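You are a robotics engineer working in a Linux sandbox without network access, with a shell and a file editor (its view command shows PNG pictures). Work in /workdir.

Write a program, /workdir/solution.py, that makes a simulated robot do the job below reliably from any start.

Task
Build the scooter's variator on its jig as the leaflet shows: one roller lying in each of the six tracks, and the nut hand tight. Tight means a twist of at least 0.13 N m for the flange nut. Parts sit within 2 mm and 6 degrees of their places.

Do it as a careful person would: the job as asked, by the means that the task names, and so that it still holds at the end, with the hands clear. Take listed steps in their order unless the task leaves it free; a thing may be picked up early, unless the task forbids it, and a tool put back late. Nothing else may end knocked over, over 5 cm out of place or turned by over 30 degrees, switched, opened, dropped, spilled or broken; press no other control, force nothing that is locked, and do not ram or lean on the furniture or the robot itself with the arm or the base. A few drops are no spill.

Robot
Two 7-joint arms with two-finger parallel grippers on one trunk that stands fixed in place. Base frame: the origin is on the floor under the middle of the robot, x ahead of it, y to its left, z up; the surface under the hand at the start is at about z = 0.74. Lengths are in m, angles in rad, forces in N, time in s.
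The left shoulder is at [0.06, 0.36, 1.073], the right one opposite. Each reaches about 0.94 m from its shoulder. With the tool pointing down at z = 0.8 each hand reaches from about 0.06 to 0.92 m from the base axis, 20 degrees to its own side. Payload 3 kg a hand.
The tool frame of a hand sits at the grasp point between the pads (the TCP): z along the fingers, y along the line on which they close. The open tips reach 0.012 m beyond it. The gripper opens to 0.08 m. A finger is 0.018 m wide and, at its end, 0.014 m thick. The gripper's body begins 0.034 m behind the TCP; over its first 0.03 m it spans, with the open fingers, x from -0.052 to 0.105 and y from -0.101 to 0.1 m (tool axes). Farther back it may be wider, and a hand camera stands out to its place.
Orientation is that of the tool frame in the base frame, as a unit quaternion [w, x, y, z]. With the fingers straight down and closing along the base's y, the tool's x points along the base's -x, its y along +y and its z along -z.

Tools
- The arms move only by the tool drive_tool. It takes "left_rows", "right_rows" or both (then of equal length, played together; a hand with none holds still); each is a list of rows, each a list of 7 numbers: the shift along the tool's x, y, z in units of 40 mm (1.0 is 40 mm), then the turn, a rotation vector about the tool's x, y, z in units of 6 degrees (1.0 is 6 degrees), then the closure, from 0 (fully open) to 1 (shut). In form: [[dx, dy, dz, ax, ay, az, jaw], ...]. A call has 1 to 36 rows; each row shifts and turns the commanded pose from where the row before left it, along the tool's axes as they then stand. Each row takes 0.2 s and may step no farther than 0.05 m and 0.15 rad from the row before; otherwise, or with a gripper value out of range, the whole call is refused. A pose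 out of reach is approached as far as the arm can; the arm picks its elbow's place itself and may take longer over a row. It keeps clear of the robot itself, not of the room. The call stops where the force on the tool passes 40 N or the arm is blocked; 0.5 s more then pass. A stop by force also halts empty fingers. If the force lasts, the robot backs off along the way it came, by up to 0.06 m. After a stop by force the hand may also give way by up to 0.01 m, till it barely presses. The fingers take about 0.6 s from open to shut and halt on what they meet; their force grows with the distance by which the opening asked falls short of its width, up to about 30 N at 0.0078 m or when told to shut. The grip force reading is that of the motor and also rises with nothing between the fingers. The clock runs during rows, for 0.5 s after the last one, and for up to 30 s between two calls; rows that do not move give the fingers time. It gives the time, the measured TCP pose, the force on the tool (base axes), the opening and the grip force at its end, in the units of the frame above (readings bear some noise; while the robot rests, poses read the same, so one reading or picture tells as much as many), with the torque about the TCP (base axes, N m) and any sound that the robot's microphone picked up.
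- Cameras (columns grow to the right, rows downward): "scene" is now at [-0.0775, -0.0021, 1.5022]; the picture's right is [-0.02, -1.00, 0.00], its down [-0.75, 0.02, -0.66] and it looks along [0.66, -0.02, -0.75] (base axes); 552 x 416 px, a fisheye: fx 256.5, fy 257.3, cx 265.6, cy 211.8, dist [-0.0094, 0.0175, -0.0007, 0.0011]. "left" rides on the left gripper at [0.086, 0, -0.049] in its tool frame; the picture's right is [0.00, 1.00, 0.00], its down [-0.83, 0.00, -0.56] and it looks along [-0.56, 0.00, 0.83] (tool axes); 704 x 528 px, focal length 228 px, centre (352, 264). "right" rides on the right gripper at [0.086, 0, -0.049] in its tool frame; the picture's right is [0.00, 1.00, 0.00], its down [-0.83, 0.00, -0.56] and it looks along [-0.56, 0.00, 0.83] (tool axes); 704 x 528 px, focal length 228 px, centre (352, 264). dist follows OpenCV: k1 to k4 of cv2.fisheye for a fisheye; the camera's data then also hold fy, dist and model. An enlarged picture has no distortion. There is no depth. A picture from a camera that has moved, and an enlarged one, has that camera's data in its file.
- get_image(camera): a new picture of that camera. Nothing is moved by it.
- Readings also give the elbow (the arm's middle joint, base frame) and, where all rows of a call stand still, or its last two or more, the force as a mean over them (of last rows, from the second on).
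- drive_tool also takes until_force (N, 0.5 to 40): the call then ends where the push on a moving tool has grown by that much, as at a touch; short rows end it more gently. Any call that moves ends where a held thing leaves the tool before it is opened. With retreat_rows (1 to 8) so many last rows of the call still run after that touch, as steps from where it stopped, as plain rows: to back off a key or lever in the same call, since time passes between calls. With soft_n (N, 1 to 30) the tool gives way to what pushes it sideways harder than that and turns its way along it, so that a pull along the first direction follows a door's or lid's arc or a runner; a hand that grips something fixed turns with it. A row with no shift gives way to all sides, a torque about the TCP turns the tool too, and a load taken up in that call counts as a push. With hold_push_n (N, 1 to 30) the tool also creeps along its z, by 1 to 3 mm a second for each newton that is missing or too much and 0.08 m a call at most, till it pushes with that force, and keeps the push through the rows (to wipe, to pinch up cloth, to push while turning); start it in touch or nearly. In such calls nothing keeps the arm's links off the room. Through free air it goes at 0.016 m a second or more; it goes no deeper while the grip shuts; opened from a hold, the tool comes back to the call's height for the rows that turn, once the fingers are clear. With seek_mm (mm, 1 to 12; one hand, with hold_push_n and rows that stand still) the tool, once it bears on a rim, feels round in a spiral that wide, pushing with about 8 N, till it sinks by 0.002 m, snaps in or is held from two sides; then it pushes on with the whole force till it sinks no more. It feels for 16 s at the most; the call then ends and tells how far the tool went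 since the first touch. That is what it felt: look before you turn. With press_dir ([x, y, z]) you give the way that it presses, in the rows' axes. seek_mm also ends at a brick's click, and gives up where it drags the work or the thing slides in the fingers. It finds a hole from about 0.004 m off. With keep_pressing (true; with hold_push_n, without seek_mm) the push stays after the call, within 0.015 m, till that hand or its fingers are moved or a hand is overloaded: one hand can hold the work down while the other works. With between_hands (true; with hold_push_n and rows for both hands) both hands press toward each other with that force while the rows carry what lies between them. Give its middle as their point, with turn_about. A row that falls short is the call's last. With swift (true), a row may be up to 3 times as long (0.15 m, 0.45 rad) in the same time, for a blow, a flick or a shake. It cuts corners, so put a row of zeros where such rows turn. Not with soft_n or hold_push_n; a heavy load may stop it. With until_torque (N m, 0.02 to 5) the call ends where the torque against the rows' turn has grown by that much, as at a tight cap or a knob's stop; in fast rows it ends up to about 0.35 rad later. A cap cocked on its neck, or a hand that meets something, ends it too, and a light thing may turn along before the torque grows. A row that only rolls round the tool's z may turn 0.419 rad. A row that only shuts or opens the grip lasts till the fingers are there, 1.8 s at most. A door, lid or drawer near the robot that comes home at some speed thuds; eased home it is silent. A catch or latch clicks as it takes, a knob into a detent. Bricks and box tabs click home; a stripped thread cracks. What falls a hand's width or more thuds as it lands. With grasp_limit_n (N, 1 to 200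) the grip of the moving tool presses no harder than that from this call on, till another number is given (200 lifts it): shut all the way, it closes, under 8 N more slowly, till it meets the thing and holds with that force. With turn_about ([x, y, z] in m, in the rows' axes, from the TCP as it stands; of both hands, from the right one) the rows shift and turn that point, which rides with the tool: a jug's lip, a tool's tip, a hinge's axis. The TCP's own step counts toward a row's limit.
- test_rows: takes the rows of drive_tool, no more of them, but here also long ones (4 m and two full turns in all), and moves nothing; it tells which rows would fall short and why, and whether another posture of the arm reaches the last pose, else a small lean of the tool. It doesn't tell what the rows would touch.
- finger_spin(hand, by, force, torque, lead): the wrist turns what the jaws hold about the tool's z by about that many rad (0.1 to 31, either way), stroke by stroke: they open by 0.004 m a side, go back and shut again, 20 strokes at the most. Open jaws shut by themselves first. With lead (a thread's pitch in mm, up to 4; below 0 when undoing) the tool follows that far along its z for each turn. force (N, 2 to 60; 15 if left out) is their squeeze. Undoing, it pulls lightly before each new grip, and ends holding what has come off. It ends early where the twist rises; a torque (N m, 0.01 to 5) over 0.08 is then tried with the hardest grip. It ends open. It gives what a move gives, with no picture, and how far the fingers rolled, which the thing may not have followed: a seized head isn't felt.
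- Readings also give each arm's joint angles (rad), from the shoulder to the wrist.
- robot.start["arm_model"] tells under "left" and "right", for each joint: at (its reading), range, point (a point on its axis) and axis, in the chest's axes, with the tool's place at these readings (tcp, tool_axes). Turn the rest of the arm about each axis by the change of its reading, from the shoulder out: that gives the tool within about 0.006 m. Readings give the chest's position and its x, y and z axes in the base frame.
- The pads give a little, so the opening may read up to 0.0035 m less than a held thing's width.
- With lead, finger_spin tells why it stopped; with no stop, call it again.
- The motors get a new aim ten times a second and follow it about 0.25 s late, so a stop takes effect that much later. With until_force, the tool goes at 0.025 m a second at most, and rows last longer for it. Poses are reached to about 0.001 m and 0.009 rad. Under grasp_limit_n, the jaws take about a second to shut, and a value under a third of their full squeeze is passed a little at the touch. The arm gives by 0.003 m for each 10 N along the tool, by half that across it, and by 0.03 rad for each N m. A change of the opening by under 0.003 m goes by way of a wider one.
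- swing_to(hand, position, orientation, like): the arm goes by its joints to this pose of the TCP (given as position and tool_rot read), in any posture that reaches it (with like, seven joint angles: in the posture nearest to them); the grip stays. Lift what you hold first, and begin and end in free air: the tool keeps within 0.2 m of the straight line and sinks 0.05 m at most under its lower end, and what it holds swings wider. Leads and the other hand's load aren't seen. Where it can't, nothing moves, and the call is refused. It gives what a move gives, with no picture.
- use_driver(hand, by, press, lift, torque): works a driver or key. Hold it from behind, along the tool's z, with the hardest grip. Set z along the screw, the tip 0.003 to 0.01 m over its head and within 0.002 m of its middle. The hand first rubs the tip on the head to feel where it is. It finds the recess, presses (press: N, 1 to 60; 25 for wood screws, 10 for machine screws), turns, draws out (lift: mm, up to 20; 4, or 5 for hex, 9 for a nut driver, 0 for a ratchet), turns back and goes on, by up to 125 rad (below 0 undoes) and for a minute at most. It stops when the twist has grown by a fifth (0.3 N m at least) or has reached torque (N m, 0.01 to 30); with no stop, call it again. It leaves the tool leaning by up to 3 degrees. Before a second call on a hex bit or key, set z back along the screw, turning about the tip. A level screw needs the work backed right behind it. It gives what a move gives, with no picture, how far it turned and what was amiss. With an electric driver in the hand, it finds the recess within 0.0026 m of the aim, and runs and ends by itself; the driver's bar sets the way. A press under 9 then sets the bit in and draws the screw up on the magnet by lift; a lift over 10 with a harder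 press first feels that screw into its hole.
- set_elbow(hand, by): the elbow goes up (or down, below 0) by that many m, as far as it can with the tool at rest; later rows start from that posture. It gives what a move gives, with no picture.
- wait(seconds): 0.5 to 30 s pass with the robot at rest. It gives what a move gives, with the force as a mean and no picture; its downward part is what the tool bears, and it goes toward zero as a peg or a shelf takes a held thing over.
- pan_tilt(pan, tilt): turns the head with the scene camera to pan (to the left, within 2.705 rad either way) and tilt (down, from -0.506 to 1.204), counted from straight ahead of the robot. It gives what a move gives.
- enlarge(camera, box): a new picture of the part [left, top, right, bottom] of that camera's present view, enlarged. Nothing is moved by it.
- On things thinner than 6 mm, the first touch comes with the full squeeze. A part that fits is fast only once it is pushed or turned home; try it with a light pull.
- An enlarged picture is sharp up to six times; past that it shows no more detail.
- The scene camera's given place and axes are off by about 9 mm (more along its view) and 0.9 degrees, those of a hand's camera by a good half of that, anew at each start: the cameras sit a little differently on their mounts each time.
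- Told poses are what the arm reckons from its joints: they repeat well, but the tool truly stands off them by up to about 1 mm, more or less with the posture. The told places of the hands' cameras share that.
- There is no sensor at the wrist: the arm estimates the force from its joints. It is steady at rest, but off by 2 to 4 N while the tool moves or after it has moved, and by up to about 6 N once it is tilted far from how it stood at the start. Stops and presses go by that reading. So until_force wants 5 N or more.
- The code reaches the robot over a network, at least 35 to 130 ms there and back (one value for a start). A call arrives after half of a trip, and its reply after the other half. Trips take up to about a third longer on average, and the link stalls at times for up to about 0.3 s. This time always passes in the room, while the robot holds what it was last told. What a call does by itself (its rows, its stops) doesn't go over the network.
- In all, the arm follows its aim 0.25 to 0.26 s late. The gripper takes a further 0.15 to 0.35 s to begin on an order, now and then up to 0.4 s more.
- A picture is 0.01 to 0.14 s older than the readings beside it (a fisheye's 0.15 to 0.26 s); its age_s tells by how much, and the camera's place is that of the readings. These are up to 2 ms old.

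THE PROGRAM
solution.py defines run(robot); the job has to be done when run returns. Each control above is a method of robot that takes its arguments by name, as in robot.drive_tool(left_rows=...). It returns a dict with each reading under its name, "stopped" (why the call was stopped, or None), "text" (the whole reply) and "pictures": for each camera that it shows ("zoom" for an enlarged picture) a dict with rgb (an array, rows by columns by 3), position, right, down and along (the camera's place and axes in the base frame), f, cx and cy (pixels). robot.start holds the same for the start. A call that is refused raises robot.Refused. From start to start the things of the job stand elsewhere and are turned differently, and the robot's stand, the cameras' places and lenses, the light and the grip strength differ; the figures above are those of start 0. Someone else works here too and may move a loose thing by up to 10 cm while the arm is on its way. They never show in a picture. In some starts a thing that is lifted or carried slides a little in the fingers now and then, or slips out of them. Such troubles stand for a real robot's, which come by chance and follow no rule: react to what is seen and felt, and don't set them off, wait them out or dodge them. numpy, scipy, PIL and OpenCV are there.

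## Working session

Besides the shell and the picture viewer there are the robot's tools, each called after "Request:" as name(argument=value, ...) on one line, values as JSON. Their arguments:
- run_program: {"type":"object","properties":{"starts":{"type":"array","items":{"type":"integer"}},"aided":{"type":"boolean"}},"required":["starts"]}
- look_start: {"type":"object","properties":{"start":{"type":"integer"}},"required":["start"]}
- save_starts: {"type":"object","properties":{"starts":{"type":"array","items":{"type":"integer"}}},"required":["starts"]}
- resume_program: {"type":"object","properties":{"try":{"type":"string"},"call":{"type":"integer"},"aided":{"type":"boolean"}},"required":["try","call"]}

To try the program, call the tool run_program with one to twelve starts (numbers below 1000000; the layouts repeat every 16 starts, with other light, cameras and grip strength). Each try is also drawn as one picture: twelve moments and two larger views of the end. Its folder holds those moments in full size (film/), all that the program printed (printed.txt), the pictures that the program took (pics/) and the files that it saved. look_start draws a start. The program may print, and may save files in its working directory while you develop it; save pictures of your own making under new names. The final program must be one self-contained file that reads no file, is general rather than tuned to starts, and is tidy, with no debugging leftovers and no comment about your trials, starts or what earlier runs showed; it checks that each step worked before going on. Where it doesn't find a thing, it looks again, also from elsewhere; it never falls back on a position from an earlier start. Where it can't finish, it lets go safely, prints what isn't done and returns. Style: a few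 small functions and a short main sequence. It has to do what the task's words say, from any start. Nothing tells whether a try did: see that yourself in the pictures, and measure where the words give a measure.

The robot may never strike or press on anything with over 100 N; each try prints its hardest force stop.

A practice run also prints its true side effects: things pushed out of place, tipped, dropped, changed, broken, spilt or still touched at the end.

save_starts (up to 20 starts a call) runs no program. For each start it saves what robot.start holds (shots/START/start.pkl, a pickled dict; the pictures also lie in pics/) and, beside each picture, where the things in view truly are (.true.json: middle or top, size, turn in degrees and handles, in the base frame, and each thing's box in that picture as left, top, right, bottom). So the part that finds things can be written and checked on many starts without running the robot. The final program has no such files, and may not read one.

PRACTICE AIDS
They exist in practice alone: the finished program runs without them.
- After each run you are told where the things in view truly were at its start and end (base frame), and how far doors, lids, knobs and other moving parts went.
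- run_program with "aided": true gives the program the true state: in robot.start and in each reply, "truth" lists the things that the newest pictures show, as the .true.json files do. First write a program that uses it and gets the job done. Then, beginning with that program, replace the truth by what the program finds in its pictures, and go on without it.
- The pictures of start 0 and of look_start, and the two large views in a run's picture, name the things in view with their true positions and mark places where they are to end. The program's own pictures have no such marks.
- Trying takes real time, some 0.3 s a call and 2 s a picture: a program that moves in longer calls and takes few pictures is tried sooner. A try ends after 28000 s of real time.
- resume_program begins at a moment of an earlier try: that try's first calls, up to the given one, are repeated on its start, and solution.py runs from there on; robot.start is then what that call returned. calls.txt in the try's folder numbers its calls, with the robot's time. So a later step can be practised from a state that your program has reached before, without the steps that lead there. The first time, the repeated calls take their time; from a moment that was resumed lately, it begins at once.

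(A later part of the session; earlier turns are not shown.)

```bash
cd /workdir && cat src/4_hand.py src/5_bench.py
```

```text
# --------------------------------------------------------------------- hands

OPENING = 7.0  # how much wider than a part the jaws stand around it
EASY_POSTURE = [-0.26, -0.24, 0.0, 2.26, 0.0, 1.12, -0.26]  # joint angles with the elbow up, out of the way

# Points on a finger, from its shut to its open place, and on the rest of the hand.
ACROSS = np.linspace(0, 14 + OPENING / 2, 6)
FINGER = np.vstack([lattice((-9, 9), ACROSS, (-7, -2, 3, 7.5)), lattice((-9, -4.5, 0, 4.5, 9), ACROSS, [12]),
                    lattice((-10, 0, 10), (0, 8, 16, 23), [-15]), lattice((-10, 0, 10), (0, 10, 20, 29), [-24])])
BODY = np.vstack([lattice((-14, -5, 5, 14), range(-100, 101, 10), [-31]),
                  lattice((-24, 24), range(-102, 103, 17), [-43]), lattice((-33, 33), range(-102, 103, 34), (-65, -95)),
                  lattice((-54, -43, -32), (-21, -7, 7, 21), [-42]), lattice([-56], (-21, 0, 21), (-58, -75)),
                  lattice((45, 58), (-20, 0, 20), [-55]), lattice((70, 82), range(-26, 27, 13), [-41]),
                  lattice((95, 107), range(-26, 27, 13), [-47]), lattice([115], (-26, 0, 26), [-75])]
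                 + [circle(68, z, corners=8)[:-1] for z in (-125, -190, -255)])


def hand_points(gap):
    finger = FINGER + Y * gap / 2
    return np.vstack([finger, finger * (1, -1, 1), BODY])


def attitude(yaw, tip=0.0):
    """The tool pointing down, turned by yaw and tipped about its closing line (camera up)."""
    return turn(Z * yaw) @ turn(Y * (180 + tip))


def taut(heights):
    """The heights of a string pulled tight over some heights."""
    string = heights.copy()
    for a, b in itertools.combinations(range(len(heights)), 2):
        string[a:b + 1] = np.maximum(string[a:b + 1], np.linspace(heights[a], heights[b], b - a + 1))
    return string


class Hand:
    """One arm with its gripper and camera."""

    def __init__(self, robot, side):
        self.robot, self.side = robot, side
        self.sign = 1 if side == "left" else -1
        self.shoulder = np.array([60, 360 * self.sign, 1073])
        self.home = shift((520, 480 * self.sign, 1100)) @ attitude(0)
        self.reading, self.jaw, self.tangled = robot.start, 0.0, False
        self.mount, self.offset, self.white = LENS, np.zeros(3), np.ones(3)
        self.aim, self.load = self.pose, None  # load: the part that it holds, in the tool's frame

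    def call(self, control, **arguments):
        try:
            return control(**arguments)
        except self.robot.Refused as refusal:
            raise Mishap(f"the robot refused a call: {refusal}") from refusal

    def read(self, name):
        return self.reading[f"{self.side}_{name}"]

    @property
    def pose(self):
        T = shift(np.array(self.read("position")) * 1000 + self.offset)
        T[:3, :3] = Rotation.from_quat(np.roll(self.read("tool_rot"), -1)).as_matrix()
        return T

    @property
    def gap(self):
        return self.read("width") * 1000

    def posture(self, T):
        """Shoulder to wrist distance, and the three wrist angles, with the elbow up."""
        z = T[..., :3, 2]
        forearm = flange = T[..., :3, 3] - 207 * z - self.shoulder
        for _ in range(4):
            out = unit(forearm - z * dot(forearm, z)[..., None])
            wrist = flange - 88 * out
            length = norm(wrist, axis=-1)
            bend = 0.21 + np.arccos(np.minimum((length ** 2 + 392.8 ** 2 - 326.6 ** 2) / (785.6 * length), 1))
            hinge = unit(np.cross(Z, wrist))
            forearm = unit(wrist * np.cos(bend)[..., None] + np.cross(hinge, wrist) * np.sin(bend)[..., None])
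        roll = -self.sign * np.degrees(np.arctan2(dot(T[..., :3, 1], out), -dot(T[..., :3, 0], out)))
        return length, angle_between(hinge, np.cross(out, z)), angle_between(forearm, z), wrap(roll + 45) - 45

    def strain(self, T):
        """How awkward poses are: 0 is easy, and 1 is the limit of the arm."""
        length, twist, bend, roll = self.posture(T)
        parts = [(length - 660) / 56, (360 - length) / 70, (twist - 25) / 84, (30 - bend) / 22,
                 (np.abs(roll + 45) - 110) / 35]
        return norm(np.maximum(parts, 0), 4, axis=0)

    def split(self, T):
        """An orientation as a lean from straight down and a yaw within the wrist's range."""
        lean = swing(-Z, T[:3, 2])
        yaw = bearing(-(inv(lean) @ T)[:3, 0])
        nominal = bearing(T[:3, 3] - self.shoulder) + self.sign * self.posture(T)[3]
        return turn_vector(lean), nominal + wrap(yaw - nominal)

    def path(self, start, end, step):
        """Poses from start to end, eased at both ends, that keep the wrist in its range."""
        (lean, yaw), (lean_end, yaw_end) = self.split(start), self.split(end)
        way = end[:3, 3] - start[:3, 3]
        ease = 0.7 if step > 10 else 0.0
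        rows = max(norm(way) / step, np.hypot(norm(lean_end - lean), yaw_end - yaw) / 8)
        parts = np.linspace(0, 1, int(rows * (1 + 0.57 * ease)) + 2)[1:]
        return [shift(start[:3, 3] + way * s) @ turn(lean + (lean_end - lean) * s)
                @ attitude(yaw + (yaw_end - yaw) * s)
                for s in (1 - ease) * parts + ease * parts ** 2 * (3 - 2 * parts)]

    def rows(self, poses, stride):
        """The robot's rows for some poses, cut up where they would be too long."""
        rows = []
        for a, b in zip([self.aim] + poses, poses):
            way, rotation = (inv(a) @ b)[:3, 3], turn_vector(inv(a) @ b)
            count = int(max(norm(way) / 49, norm(rotation) / 8.5) / stride) + 1
            rows += [[*(apply(turn(-rotation * k / count), way) / count / 40).tolist(),
                      *(rotation / count / 6).tolist(), self.jaw] for k in range(count)]
        return rows

    def play(self, poses, trust=0.0, **options):
        """Drives through the poses; gives the reason for a stop, if any.

        trust: the share by which the robot takes its next start from where the tool came to rest."""
        rows = self.rows(poses, 3 if options.get("swift") else 1)
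        for k in range(0, len(rows), 36):
            self.reading = self.call(self.robot.drive_tool, **{f"{self.side}_rows": rows[k:k + 36]}, **options)
            if self.load and self.gap < 5:
                name, self.load = self.load.shape.name, None
                raise Mishap(f"the {name} has slipped out of the fingers")
            if self.reading["stopped"]:
                self.aim = self.pose
                return self.reading["stopped"]
        miss = inv(poses[-1]) @ self.pose
        self.aim = poses[-1] @ shift(trust * miss[:3, 3]) @ turn(trust * turn_vector(miss))
        return None

    def misses(self, goal):
        return norm((self.pose - goal)[:3, 3]) > 4 or norm(turn_vector(inv(goal) @ self.pose)) > 4

    def follow(self, poses):
        """Drives through free air."""
        goal = poses[-1]
        stop = self.play(poses + [goal], 0.3)
        if not stop and self.misses(goal):
            self.aim = self.pose
            stop = self.play(self.path(self.aim, goal, 25) + [goal], 0.3)
        self.tangled = self.misses(goal)
        if stop or self.tangled:
            self.aim = self.pose
            raise Mishap(f"the {self.side} hand was stopped: {stop or 'out of reach'}")

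    def move(self, goal, step=45.0):
        self.follow(self.path(self.aim, goal, step))

    def feel(self, goal, step=4.0, force=8.0):
        """Goes down slowly till it touches something; gives the height that is left."""
        start, way = self.aim, unit((goal - self.aim)[:3, 3])
        if self.play(self.path(start, goal, step), until_force=force):
            self.aim = placed(goal, start[:3, 3] + way * (way @ (self.pose - start)[:3, 3]))
        return self.pose[2, 3] - goal[2, 3]

    def press(self, poses, force, **options):
        """Drives through some poses while it presses down."""
        self.play(poses, hold_push_n=force, press_dir=(-self.aim[2, :3]).tolist(), **options)
        self.aim = self.pose

    def route(self, goal, blocks, land):
        """The way to a pose, or else to just over it, as low as the blocks on the way allow."""
        poses = np.array([self.aim] + self.path(self.aim, goal, 45))
        points = hand_points(max(self.gap, 80 * (1 - self.jaw)))
        points = apply(poses, np.vstack([points, self.load.corners]) if self.load else points)
        floor = np.full(points.shape[:2], TABLE + 58)
        for block in blocks:
            if block.summit > TABLE + 45:
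                near = block.distance(points * (1, 1, 0) + Z * block.frame[2, 3]) < 28
                floor[near] = np.maximum(floor[near], block.summit + 15)
        lifts = taut(np.maximum(floor - points[..., 2], 0).max(axis=1))
        route = [raised(T, lift) for T, lift in zip(poses, lifts)]
        return self.path(self.aim, route[0], 25) + route[1:] + (self.path(route[-1], goal, 25) if land else [])

    def retire(self, blocks):
        """Goes out of the way, and there swings the arm by its joints into an easy posture."""
        if self.play(self.route(self.home, blocks, True)):
            raise Mishap(f"the {self.side} hand was stopped on its way back")
        self.reading = self.call(self.robot.swing_to, hand=self.side, position=(self.home[:3, 3] / 1000).tolist(),
                                 orientation=[0, 0, 1, 0], like=EASY_POSTURE)
        self.aim, self.tangled = self.pose, False

    def travel(self, goal, blocks, land=True):
        """Goes to a pose; sets out anew if the shoulder turns over, which would soon bring the arm to a stop."""
        self.follow(self.route(goal, blocks, land))
        if abs(np.degrees(self.read("joint angles")[2])) > 80:
            self.retire(blocks)
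            self.follow(self.route(goal, blocks, land))

    def set_gap(self, gap, move=True):
        self.jaw = float(np.clip(1 - gap / 80, 0, 1))
        if move:
            self.play([self.aim])

    def viewing(self, eye, attitudes):
        """An easy pose, in one of some attitudes, that brings the camera as near to a point as may be."""
        back = unit((self.shoulder - eye) * (1, 1, 0))
        poses = np.array([placed(T, eye + back * pull - (T @ self.mount)[:3, 3])
                          for pull in range(0, 300, 10) for T in attitudes])
        return poses[np.maximum(self.strain(poses), 0.8).argmin()]

    def facing(self, point, distance, yaw, tip=0.0):
        """The same for a camera that faces a point from a distance."""
        return self.viewing(point - distance * (attitude(yaw, tip) @ self.mount)[:3, 2], [attitude(yaw, tip)])

    def above(self, point):
        """The same for a camera right above a point."""
        yaw = bearing(point - self.shoulder)
        return self.viewing(point + Z * 160, [attitude(yaw + self.sign * spin, tip)
                                              for spin, tip in ((0, 30), (-90, 25), (-170, 12))])

    def look(self, point, radius):
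        """An enlarged view of what lies within a radius of a point."""
        q = apply(inv(self.pose @ self.mount), np.vstack([circle(radius, 0), circle(0, radius / 2)]) + point)
        uv = np.clip(q[:, :2] / np.maximum(q[:, 2:], 1) * 228 + (352, 264), 0, (704, 528))
        half = np.array([352, 264]) * max(1 / 6, *np.ptp(uv, axis=0) / (704, 528))
        middle = np.clip((uv.min(axis=0) + uv.max(axis=0)) / 2, half, (704, 528) - half)
        frame = [*(middle - half).tolist(), *(middle + half).tolist()]
        picture = self.call(self.robot.enlarge, camera=self.side, box=frame)["pictures"]["zoom"]
        lens = np.eye(4)
        lens[:3, :3] = Rotation.from_matrix(np.stack([picture[k] for k in ("right", "down", "along")], 1)).as_matrix()
        return View(picture, placed(lens @ inv(LENS), self.pose[:3, 3]), self.mount, self.gap, self.white)


# ----------------------------------------------------------------- the bench

TABLE_TOP = box(0, 2000, -2000, 2000, TABLE)
# In the jig's frame: its white label, the room that the work takes, and what stands behind it.
LABEL = strokes([rectangle(-68, -60, 47, 14.2)], 1)[0]
WORK = np.vstack([circle(47, 36), circle(47, 78), circle(8, 108)])
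FURNITURE = [box(37, 450, -585, -215, 62), box(37, 60, -585, -223, 72), box(37, 55, -415, -335, 94),
             box(175, 450, -220, 240, 260), box(50, 450, 200, 390, 35), box(68, 450, 440, 700, 45)]
# The pegs and rails on the right and the left board, and how high parts lie on their pegs.
PEGS = {-1: [box(x - 5, x + 5, y - 9, y + 9, 17) for x in (0, 60) for y in (-80, 0, 80)]
        + [Block(19, 3, frame=shift((-60, y, 0))) for y in (-80, 0, 80)],
        1: [Block(26, 7, frame=shift((-60, y, 0))) for y in (-95, -30, 35, 100)]
        + [Block(26, 10, frame=shift((38, y, 0))) for y in (-65, 70)]}
STANDS = {SHIM: 10, WASHER: 10, PLATE: 11.5}

# The leaflet's steps, with the number of parts.
ORDER = {SHIM: 1, SLEEVE: 1, SHEAVE: 1, ROLLER: 6, PLATE: 1, BUSH: 3, WASHER: 1, NUT: 1}
# Heights over the table at which the parts on the shaft sit (the nut before it is turned), and are let go.
SEATS = {SHIM: 47, SLEEVE: 49, SHEAVE: 49.2, PLATE: 76.4, WASHER: 89.2, NUT: 99}
RELEASES = {SHIM: 72, SLEEVE: 56, SHEAVE: 52, PLATE: 78, WASHER: 95, NUT: 98}
SHAFT_TIP, NUT_SEAT = 104.5, 92
# The seats on the sheave. A roller's x points outward and its y up.
ON_SHEAVE = {ROLLER: [turn(Z * a) @ shift((21.4, 0, 17.8)) @ turn(X * 90) @ shift(-ROLLER.middle) for a in TRACKS],
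             BUSH: [shift(pin + Z * 24.8) for pin in PINS]}
ROTOR = (SHEAVE, ROLLER, PLATE, BUSH)  # what turns as one on the shaft
SHEAVE_YAW = 62  # a pin toward the label, once the nut has dragged it round a little


class Part:
    """A shape at a pose, and how well it fitted a picture there; real: the part that is imagined to lie so."""

    def __init__(self, shape, pose, score=1.0, real=None):
        self.shape, self.pose, self.score, self.real = shape, pose, score, real or self
        self.middle, self.corners = apply(pose, shape.middle), apply(pose, shape.corners)
        self.blocks = [block.moved(pose) for block in shape.blocks]
        self.hull = self.middle + 1.15 * (apply(pose, shape.points) - self.middle)

    def overlaps(self, other):
        return norm((self.middle - other.middle)[:2]) < max(self.shape.radius, other.shape.radius) + 3


def on_its_side(T):
    """A lying part's pose, rolled so that its y is level, as the jaws will roll it."""
    roll = -np.degrees(np.arctan2(T[2, 1], -T[2, 0]))
    return T @ turn(Z * roll) if abs(T[2, 2]) < 0.5 else T


class Bench:
    """What is known of the table: the jig and what is built on it, the boards and the loose parts."""

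    def __init__(self, hands):
        self.hands, self.jig, self.furniture = hands, None, []
        self.boards, self.sightings, self.built = {}, [], []
        self.last_place = np.zeros(3)
        self.setbacks, self.patience, self.chance = 0, 30, np.random.default_rng(0)

    def whim(self, count):
        """Random costs that grow with each setback, so that what failed isn't tried the same way again."""
        return self.chance.random(count) * min(self.setbacks, 4)

    def fitted(self, shape):
        return [part for part in self.built if part.shape is shape]

    def move_built(self, part, T, riders=()):
        """Corrects the pose of a built part, and moves the parts of some other shapes with it."""
        change = T @ inv(part.pose)
        self.built = [Part(other.shape, change @ other.pose) if other is part or other.shape in riders else other
                      for other in self.built]

    @staticmethod
    def settled(shape, T):
        """A part that was let go just over the table, as it will come to rest."""
        spot = apply(T, shape.middle) * (1, 1, 0) + Z * (TABLE - 0.5)
        tilt = 90 * round(angle_between(T[:3, 2], Z) / 90)
        return Part(shape, shape.resting(spot, tilt, bearing(T[:3, 2 if tilt == 90 else 0])), 0.99)

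    def missing(self, shape):
        """How many parts of a shape are still to be built in."""
        return ORDER[shape] - len(self.fitted(shape))

    def on_shaft(self, height, yaw):
        return shift(apply(self.jig, Z * height)) @ turn(Z * yaw)

    def on_work(self, points):
        return norm((points - self.jig[:3, 3])[..., :2], axis=-1) < 43

    def is_free(self, shape, seat):
        return not any(Part(shape, seat).overlaps(part) for part in self.fitted(shape))

    def seats(self, shape):
        """The poses in which the parts of a shape are to sit."""
        if shape in ON_SHEAVE:
            return [self.fitted(SHEAVE)[0].pose @ seat for seat in ON_SHEAVE[shape]]
        if shape is PLATE:
            return [self.on_shaft(SEATS[shape], bearing(self.fitted(SHEAVE)[0].pose[:3, 0]))]
        return [self.on_shaft(SEATS[shape], bearing(self.jig[:3, 0]) + SHEAVE_YAW)]

    def free_seats(self, shape):
        return [seat for seat in self.seats(shape) if self.is_free(shape, seat)]

    def screened(self, view, shape):
        """A view of the work, set up to leave out what its other parts hide of a shape."""
        view.screens = self.furniture[len(FURNITURE) + 1:] + [
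            block for part in self.built if part.shape is not shape for block in part.blocks]
        return view

    @property
    def loose(self):
        """The loose parts: the best sightings, one for each place and no more of a shape than there are."""
        parts = []
        for part in sorted(self.sightings, key=lambda part: -part.score):
            if (sum(other.shape is part.shape for other in parts) < self.missing(part.shape)
                    and not any(part.overlaps(other) for other in parts)):
                parts.append(part)
        return parts

    def set_jig(self, jig):
        self.jig = jig
        self.furniture = [block.moved(jig) for block in FURNITURE + JIG.blocks]

    def blocks(self, but=None):
        """All obstacles, but for one part."""
        parts = self.loose + self.built + list(self.boards.values())
        parts = [part for part in parts if not but or part is not but.real]
        return ([TABLE_TOP] + self.furniture + [block for part in parts for block in part.blocks]
                + [peg.moved(board.pose) for side, board in self.boards.items() for peg in PEGS[side]])

    def open_ground(self, points):
        """Which points lie over the table's top, clear of the furniture and of the jig's bright spots."""
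        x, y, _ = np.moveaxis(apply(inv(self.jig), points), -1, 0)
        clear = [block.distance(points) > 0 for block in self.furniture[:len(FURNITURE)]]
        return np.all(clear + [np.abs(x + 22) < 208, np.abs(y) < 610,
                               np.hypot(np.abs(x) - 63, np.abs(y) - 78) > 9,
                               (np.abs(x + 63) > 9) | (np.abs(y) > 53)], axis=0)

    @property
    def slabs(self):
        return [board.blocks[0] for board in self.boards.values()] + [JIG.blocks[0].moved(self.jig)]

    def overhang(self, point, lift):
        """How far a point lies beside the board or the jig's base that is this high; for the table, within any."""
        gaps = [slab.distance(point * (1, 1, 0) + Z * (TABLE + 6)) for slab in self.slabs if lift in (0, slab.top)]
        return min(gaps, default=np.inf) if lift else 4 - min(gaps)

    def recognise(self, view, pixel, shape, reach):
        """The part of a shape, at rest in any way, that best fits the picture near a pixel."""
        sag = 6 if shape.period == 120 else 0.7
        floors = {(0, 0), (JIG.blocks[0].top, 0), (BOARD.height, 0), (BOARD.height, STANDS.get(shape, 0))}
        fits = [(0.0, np.eye(4))]
        for rests, (lift, stand) in itertools.product(shape.rests, floors):
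            tilt, height = sag if abs(rests[0][2, 2]) > 0.5 else 5, apply(rests[0], shape.middle)[2]
            point = view.on_level(pixel, TABLE + lift + stand + height) - Z * height
            if self.overhang(point, lift) < 6:
                view.screens = [slab for slab in self.slabs if not lift and slab.distance(point + Z) < 25]
                score, T = locate(view, shape, [shift(point) @ T for T in rests], reach, (5, 5, sag, tilt, tilt, 10))
                fits.append((score * (0.75 if self.overhang(apply(T, shape.middle), lift) > 2 * sag else 1), T))
        score, T = max(fits, key=lambda fit: fit[0])
        return Part(shape, on_its_side(T), score)

    def find_board(self, view, side):
        for pixel in itertools.islice(view.patches(WOOD, 200, 0.5, self.open_ground), 1):
            point = view.on_level(pixel, TABLE + 12) - Z * 12
            guesses = [shift(point + X * x) @ T for T in BOARD.rests[0] for x in (-20, 20)]
            score, T = locate(view, BOARD, guesses, 45, (9, 9, 0.3, 0.1, 0.1, 3))
            if score > 0.5:
                self.boards[side] = Part(BOARD, T @ turn(Z * 180 * (T[0, 0] < 0)), score)

    def find_parts(self, view):
        """Takes note of the loose parts in a picture."""
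        known = [apply(self.jig, WORK)] + [part.hull for part in self.loose if part.score > 0.7]
        for shapes in ([SHEAVE], [PLATE], [ROLLER], [BUSH, NUT, SLEEVE, SHIM, WASHER]):
            size, least, reach = (70, 0.3, 22) if shapes[0].period == 120 else (15, 0.15, 9)
            shapes = [shape for shape in shapes if self.missing(shape)]
            for pixel in view.patches(shapes[0].tint, size, least, self.open_ground, known) if shapes else ():
                parts = [self.recognise(view, pixel, shape, reach) for shape in shapes]
                parts = [part for part in parts if part.score > (0.3 if part.shape is ROLLER else 0.42)]
                known += [part.hull for part in sorted(parts, key=lambda part: part.score)[-1:]]
                self.sightings += [part for part in parts if self.open_ground(part.middle * (1, 1, 0) + Z * 750)
                                   and view.shows(part.middle + circle(14, 0)).all()]

    def refit(self, view):
        """Corrects the poses of the plate and the sheave, which turn freely, by a picture of the work."""
        shapes = [shape for shape in (PLATE, SHEAVE) if self.fitted(shape)][:1 + bool(self.missing(BUSH))]
        for shape, play, riders in zip(shapes, (28, 4), (ROTOR, ON_SHEAVE)):
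            part, lead = self.fitted(shape)[0], self.fitted(shapes[0])[0]
            yaw = wrap(bearing(lead.pose[:3, 0]) - bearing(part.pose[:3, 0]), 120)
            guesses = [part.pose @ turn(Z * (yaw + a)) for a in range(-play, play + 1, 4)]
            score, T = locate(self.screened(view, shape), shape, guesses, 1, (0.5, 0.5, 0.3, 0.3, 0.3, 3))
            if score > 0.45:
                self.move_built(part, T, riders)

    def check_seat(self, view, shape, seat):
        """Takes note of the part that sits in a seat, or is caught above it."""
        lifts = np.arange(0, TABLE + SHAFT_TIP + 2 - seat[2, 3], 2.5)
        guesses = [raised(T, lift) for T in spun(seat, shape.period, 6) for lift in lifts]
        score, T = locate(self.screened(view, shape), shape, guesses, 1, (0.5, 0.5, 1.5, 2, 2, 5), keep=5)
        off = apply(T, shape.middle) - apply(seat, shape.middle)
        if score > 0.45 and norm(off[:2]) < 2.5:
            (self.built if off[2] < {BUSH: 3.7, NUT: 3}.get(shape, 2) else self.sightings).append(Part(shape, T))

    def check_track(self, view, seat):
        """Takes note of whether a roller lies in a track, if the track is in sight."""
        back = apply(seat, lattice((-3, 0, 3), [7.7], (3, 5, 8, 10)))
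        seen = self.screened(view, ROLLER).sees(back)
        if seen.mean() < 0.5:
            return
        self.built = [part for part in self.built if part.shape is not ROLLER or not part.overlaps(Part(ROLLER, seat))]
        if view.tinted(view.colours(back[seen]), BLUE).mean() > 0.4:
            middle = seat @ shift(ROLLER.middle)
            guesses = [raised(middle, lift) @ turn(way) @ shift(-ROLLER.middle)
                       for way, lift in ((Y * 0, 0), (Y * 90, 3.6), (Y * 45, 5), (Y * -45, 5), (X * 90, 6.5))]
            fits = [locate(view, ROLLER, [T], 2, (1, 1, 1, 4, 4, 4)) for T in guesses]
            if fits[0][0] > max(0.3, *(score for score, _ in fits[1:])):
                self.built.append(Part(ROLLER, fits[0][1]))

    def find_stray(self, view, shape):
        """Takes note of a small part that lies on the work, out of its place."""
        top = TABLE + (78.5 if self.fitted(PLATE) else 66)
        known, fits = [part.hull for part in self.fitted(shape)], []
        for pixel in view.patches(shape.tint, 15, 0.3, self.on_work, known, top + 7):
            spot = view.on_level(pixel, top + 7) - Z * 7
            guesses = [shape.resting(spot, tilt, yaw) for tilt in (0, 30, 60, 90, 180) for yaw in range(0, 360, 20)]
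            fits.append(locate(self.screened(view, shape), shape, guesses, 8, (3, 3, 2, 15, 15, 15), keep=6))
        fits = [fit for fit in fits if norm((apply(fit[1], shape.middle) - self.jig[:3, 3])[:2]) > 12]
        score, T = max(fits, key=lambda fit: fit[0], default=(0.0, None))
        if score > (0.3 if shape is ROLLER else 0.6):
            self.sightings.append(Part(shape, T, score))

    def forget(self, point, radius, axes=(1, 1, 0)):
        self.sightings = [part for part in self.sightings if norm((part.middle - point) * axes) > radius]
```

```bash
cd /workdir && cat src/6_plan.py
```

```text
# ------------------------------------------------------------------ planning

class Grip(NamedTuple):
    """A way to hold a part: the tool's pose in the part's frame."""
    tool: np.ndarray
    width: float
    cost: float


class Plan(NamedTuple):
    """A way to take a part from its pose (start) to another (goal), which may be a stop on the table."""
    cost: float
    hand: Hand
    part: Part
    grip: Grip
    start: np.ndarray
    goal: np.ndarray = None
    stopover: bool = False


def clearance(tools, width, blocks):
    """How close the hand comes to some blocks at each of some poses, up to 8."""
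    body = hand_points(width)
    x, y, z = np.moveaxis(tools[:, :3, :3] @ body.T + tools[:, :3, 3:], 1, 0).reshape(3, -1).astype(np.float32)
    owners, room = np.repeat(np.arange(len(tools)), len(body)), np.full(len(tools), 8.0)
    for block in sorted(blocks, key=lambda block: -block.summit):
        low = z < block.summit + 8
        if low.mean() < 0.7 if len(z) else False:
            x, y, z, owners, low = x[low], y[low], z[low], owners[low], low[low]
        reach = np.abs(block.frame[:2, :3]) @ (*np.add(block.half, block.radius), block.top) + 8
        near = low & (np.abs(x - float(block.frame[0, 3])) < reach[0]) & (np.abs(y - float(block.frame[1, 3])) < reach[1])
        np.minimum.at(room, owners[near], block.distance(np.stack([x[near], y[near], z[near]], axis=1)))
    return room


def tightness(room):
    return np.where(room > 0.05, 4 * np.exp(-np.abs(room) / 1.5), np.inf)


def side_grips(shape, width, span, heights, spins=(0,), most=180):
    """Grips across a part's axis, within a span of its height, with the tool tipped by up to most."""
    line = np.outer(np.linspace(*span, 12), Z)
    grips = []
    for tip, height, x in itertools.product(TIPS[np.abs(TIPS) <= most], heights, (-4.5, -2, 0, 2, 4.5)):
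        corner = 4.5 * (np.abs(polar(1, tip)).sum() - 1) * (abs(tip) <= 60)  # how much lower it reaches when tipped
        tool = shift(Z * (height + corner)) @ attitude(spins[0], tip) @ shift((-x, 0, -7.5))
        u, _, w = apply(inv(tool), line).T
        depths = np.min([9 - np.abs(u), 12 - w, w + 7], axis=0)
        hold = min(1, np.clip(depths / 2.5, 0, 1).mean() * max(1, (span[1] - span[0]) / 8))
        for T in [turn(Z * (spin - spins[0])) @ tool for spin in spins] if hold > 0.25 else ():
            own = tightness(clearance(T[None], width + 0.3, shape.blocks[1:]))[0]
            grips += [Grip(T, width, 1.5 / hold - 1.5 + own + abs(u.mean()) / 10)] * int(own < np.inf)
    return grips


def corner_grips(width):
    """Grips on a thin ring that lies flat on the table, with the lowest corners of tipped fingers."""
    return [Grip(shift((0.7 * np.sign(tip), 0, 0.2)) @ attitude(0, tip) @ shift((9 * np.sign(tip), 0, -12)), width, 6)
            for tip in (20, -20, 30, -30, 38, -38)]


TIPS = np.array([0, 180] + [sign * tip for sign in (1, -1)
                            for tip in (10, 20, 30, 38, 45, 60, 75, 90, 105, 120, 135, 150, 165)])
GRIPS = {
    SHIM: side_grips(SHIM, 27, (0.4, 1.6), (-0.5, 4.7), most=45) + corner_grips(27),
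    WASHER: side_grips(WASHER, 22, (0.4, 2.1), (1, 4.7), most=45) + corner_grips(22),
    SLEEVE: side_grips(SLEEVE, 20, (0.5, 27.5), (19, 24), most=90),
    SHEAVE: side_grips(SHEAVE, 27, (17.8, 25.5), [23.7], (0, 60), 45),
    PLATE: side_grips(PLATE, 25.6, (2, 12.3), [9.5], range(0, 120, 15), 45),
    BUSH: side_grips(BUSH, 15.5, (5.5, 14.6), (7, 10, 12, 14, 16.5)),
    NUT: side_grips(NUT, 19, (1.6, 14), (9, 12, 15), most=90) + side_grips(NUT, 23, (0.3, 1.6), (1, 5)),
    PIN: side_grips(PIN, 5.8, (29, 37.7), [34.5], most=45),
    ROLLER: side_grips(ROLLER, 16, (0.8, 12.2), (6.5, 9), most=90)
    + [Grip(shift(ROLLER.middle) @ turn(X * 90) @ shift((-side * x, 0, -z)), 13, cost) for side in (-1, 1)
       for x, z, cost in ((2, 12, 0), (4.5, 14.5, 0.3), (9, 12, 0.3), (12.2, 13.6, 0.5), (2, 16.5, 3))],
}
PINCHES = [Grip(attitude(yaw, tip) @ turn(X * roll) @ shift((-x, 0, -z)), 0, cost + abs(roll) / 10)
           for yaw in range(0, 360, 15) for tip in (0, 15, -15, 30, -30, 45) for roll in (0, 15, -15)
           for x, z, cost in ((0, 9, 6), (4.5, 9, 6.5), (-4.5, 9, 6.5), (0, 12, 7.5), (6.5, 11.5, 8), (-6.5, 11.5, 8),
                              (0, 14, 11), (7, 13.5, 12), (-7, 13.5, 12))]
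# Shut fingers that push along x with the lowest corner of one side, or drag with their lowest edge, at the origin.
PUSHES = [Grip(shift((-14, side, 0)) @ attitude(yaw, tip) @ shift((9 * np.sign(tip), 0, -12)), 0, abs(side) / 7)
          for yaw in (90, -90) for tip in (0, 10, -10, 20, -20, 30, -30, 45) for side in (0, -3, 3, -5, 5, -7, 7)]
DRAGS = [Grip(attitude(yaw, tip) @ shift((9 * np.sign(tip), side, -12)), 0, 0)
         for yaw in range(0, 360, 15) for tip in (0, 15, -15, 30, -30, 45) for side in (0, -9, 9)]
# How a roller is held in its track: cost, how far out from and up over its seat, and the outward lean of the
# fingers, which have to pass between the shaft and a pin and end just over the sleeve.
LAYINGS = ((0, 2.0, 4.7, 15), (0.5, 1.4, 4.3, 18), (2, 1.0, 4.5, 20), (5, 0.9, 5.7, 22))


def hold_costs(hand, tools, width, blocks):
    """How hard it is for a hand to stand at some poses; infinite where it can't."""
    lean = angle_between(tools[..., :3, 2], -Z)
    costs = np.where(lean < 62, (lean / 25) ** 2 + 6 * np.maximum(-tools[..., 2, 0], 0), np.inf)
    strain, roll = hand.strain(tools[costs < np.inf]), hand.posture(tools[costs < np.inf])[3]
    costs[costs < np.inf] += np.where(strain < 1, 3 * (strain ** 2 + strain ** 8) + ((roll + 10) / 200) ** 2, np.inf)
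    costs[costs < np.inf] += tightness(clearance(tools[costs < np.inf], width, blocks))
    return costs


def best_holds(hand, shape, grips, places, blocks):
    """For each grip (all of one width), the least cost of it at one of some places (cost, pose), and that pose."""
    poses = (np.array([pose for _, pose in places])[:, None] @ shape.likenesses).reshape(-1, 4, 4)
    costs = hold_costs(hand, poses[:, None] @ np.array([grip.tool for grip in grips]), grips[0].width, blocks)
    costs += np.repeat([cost for cost, _ in places], len(shape.likenesses))[:, None]
    return costs.min(axis=0), poses[costs.argmin(axis=0)]


def cheapest(plans):
    return min((plan for plan in plans if plan and plan.cost < np.inf), key=lambda plan: plan.cost, default=None)


def pick_plans(bench, hands, part):
    """The ways to take hold of a part, grouped by hand and width; their goals are left open."""
    groups = []
    for hand in hands:
        for _, grips in itertools.groupby(GRIPS[part.shape], lambda grip: grip.width):
            grips = list(grips)
            costs, starts = best_holds(hand, part.shape, grips, [(0, part.pose)], bench.blocks(part))
            costs += bench.whim(len(costs)) + 20 * max(0.5 - part.score, 0)
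            groups.append([Plan(cost + grip.cost, hand, part, grip, start)
                           for cost, grip, start in zip(costs, grips, starts) if cost < np.inf])
    return [group for group in groups if group]


def pinch_plans(bench, hands, part):
    """The same for a rough pinch, heedless of how it lies, that gets a small part out of a corner."""
    tools = shift(part.middle) @ np.array([pinch.tool for pinch in PINCHES])
    width, groups = 2 * part.shape.radius + 1, []
    for hand in hands if part.shape in (ROLLER, BUSH, NUT) else ():
        costs = hold_costs(hand, tools, width, bench.blocks(part))
        costs += [pinch.cost for pinch in PINCHES] + bench.whim(len(costs))
        groups.append([Plan(costs[k], hand, part, Grip(inv(part.pose) @ tools[k], width, 0), part.pose)
                       for k in np.argsort(costs)[:8] if costs[k] < np.inf])
    return [group for group in groups if group]


def complete(bench, groups, goals):
    """The best of some ways to hold a part by which it can be brought to one of some goals."""
    plans = []
    for group in groups:
        hand, part = group[0].hand, group[0].part
        costs, ends = best_holds(hand, part.shape, [plan.grip for plan in group], goals, bench.blocks(part))
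        plans += [plan._replace(cost=plan.cost + cost, goal=end) for plan, cost, end in zip(group, costs, ends)]
    return cheapest(plans)


def free_spot(bench, part):
    """A roomy place on the table, well in from its edge, that both hands reach well."""
    spots = apply(bench.jig, lattice(range(-170, 41, 15), range(-450, 451, 15), [5]))
    room = np.min([block.distance(spots) for block in bench.blocks(part) if block is not TABLE_TOP], axis=0)
    room = np.minimum(room, spots[:, 0] - bench.jig[0, 3] + 205) - part.shape.radius
    tools = np.array([shift(spot) @ attitude(0) for spot in spots])
    costs = sum(hand.strain(tools) for hand in bench.hands) + norm(spots - bench.jig[:3, 3], axis=1) / 300
    return spots[(costs - np.minimum(room, 45) / 10 + bench.whim(len(spots)) / 4).argmin()] * (1, 1, 0) + Z * TABLE


def drop_offs(shape, spot, tilt, yaw):
    """The places (cost, pose) at which a part may be let go to come to rest so; the first is that rest."""
    askew = [(tilt + more, yaw) for more in (-18, 18)] if tilt else [(15, a) for a in range(0, 360, 45)]
    return [(3, shape.resting(spot, tilt, yaw))] + [(5, shape.resting(spot, *way)) for way in askew if shape.topples]


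def plan_stopover(bench, groups, goals):
    """A way to set a part down so that it can then be brought to a goal, stood up, or at least lies better."""
    part = groups[0][0].part
    shape, spot, plans = part.shape, free_spot(bench, part), []
    for tilt in (0, 90, 180)[int(shape is ROLLER):len(shape.rests)]:
        if tilt == 90 and shape is not ROLLER:
            goals = goals + [(cost + 4, T) for cost, T in drop_offs(shape, spot, 0, 0)]
        for yaw in range(0, 360, 30) if tilt == 90 else range(0, max(shape.period, 1), 15):
            places = drop_offs(shape, spot, tilt, yaw)
            plan = complete(bench, groups, places)
            if plan and not any(other.cost < plan.cost + 2 for other in plans):
                onward = complete(bench, pick_plans(bench, bench.hands, Part(shape, places[0][1], real=part)), goals)
                plans.append(plan._replace(cost=plan.cost + (onward.cost if onward else 35), stopover=True))
        if plans and (tilt or cheapest(plans).cost < 18):
            break
    return cheapest(plans)


def plan_shove(bench, part):
    """The cost, the hand, the tool's first pose and the shift by which a part is best slid into more room."""
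    blocks, points = bench.blocks(part), apply(part.pose, part.shape.points) - part.middle
    foot, top = points[:, 2].min() + 1, points[:, 2].max()
    options = [(np.inf, None, None, None)]
    for way in polar(np.array([[24], [45], [80]]), np.arange(0, 360, 15)).reshape(-1, 3):
        track = part.middle + np.linspace(0, 1, 12)[:, None] * way
        room = np.min([block.distance(track) for block in blocks if block.summit > part.middle[2] - 3], axis=0)
        if room.min() < min(room[0], 11) - 1 or bench.on_work(part.middle):
            continue
        rear = turn(Z * bearing(way)) @ shift(X * ((points @ unit(way)).min() - 3))
        kinds = [(0, 0, raised(rear, foot), PUSHES), (3, 0, raised(rear, max(foot, top - 2.5)), PUSHES),
                 (3 + norm(np.cross(way, part.pose[:3, 2])) / 4, 2.5, shift(Z * top), DRAGS)]
        moved = Part(part.shape, shift(0.4 * way) @ part.pose, real=part)  # what rolls goes only part of the way
        holds = pick_plans(bench, bench.hands, moved) or pinch_plans(bench, bench.hands, moved)
        onward = cheapest(sum(holds, [])).cost if holds else 25
        for hand, (cost, push, place, grips) in itertools.product(bench.hands, kinds):
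            tools = shift(part.middle) @ place @ np.array([grip.tool for grip in grips])
            costs = np.max([hold_costs(hand, shift(s * unit(way)) @ tools, -OPENING, blocks)
                            for s in (0, 4, 8, 13, 20, norm(way) / 2, norm(way))], axis=0)
            costs += cost + onward + bench.whim(len(tools)) + [grip.cost for grip in grips]
            options.append((costs.min(), hand, raised(tools[costs.argmin()], -push), way))
    return min(options, key=lambda option: option[0])


def releases(shape, seat):
    """The places (cost, pose) at which a part may be let go over its seat."""
    if shape is ROLLER:
        return [(cost, seat @ shift((out, up, 0)) @ turn(Z * -lean)) for cost, out, up, lean in LAYINGS]
    if shape is BUSH:
        return [(0, seat)]
    goal = raised(seat, RELEASES[shape] - SEATS[shape])
    others = spun(goal, shape.period, 15) if shape is not PLATE else []
    return [(0, goal)] + [(1.5 * (shape is SHEAVE), T) for T in others[1:]]


def choose(bench, parts, goals):
    """The best way to bring one of some parts to one of some goals, or nearer to it."""
    holds = [pick_plans(bench, bench.hands, part) for part in parts]
    plans = [complete(bench, groups, goals) for groups in holds]
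    for part, groups in zip(parts, holds):
        if not any(plan and plan.cost < 12 for plan in plans):
            groups = groups + pinch_plans(bench, bench.hands, part)
            plans += [plan_stopover(bench, groups, goals)] if groups else []
    return cheapest(plans)
```

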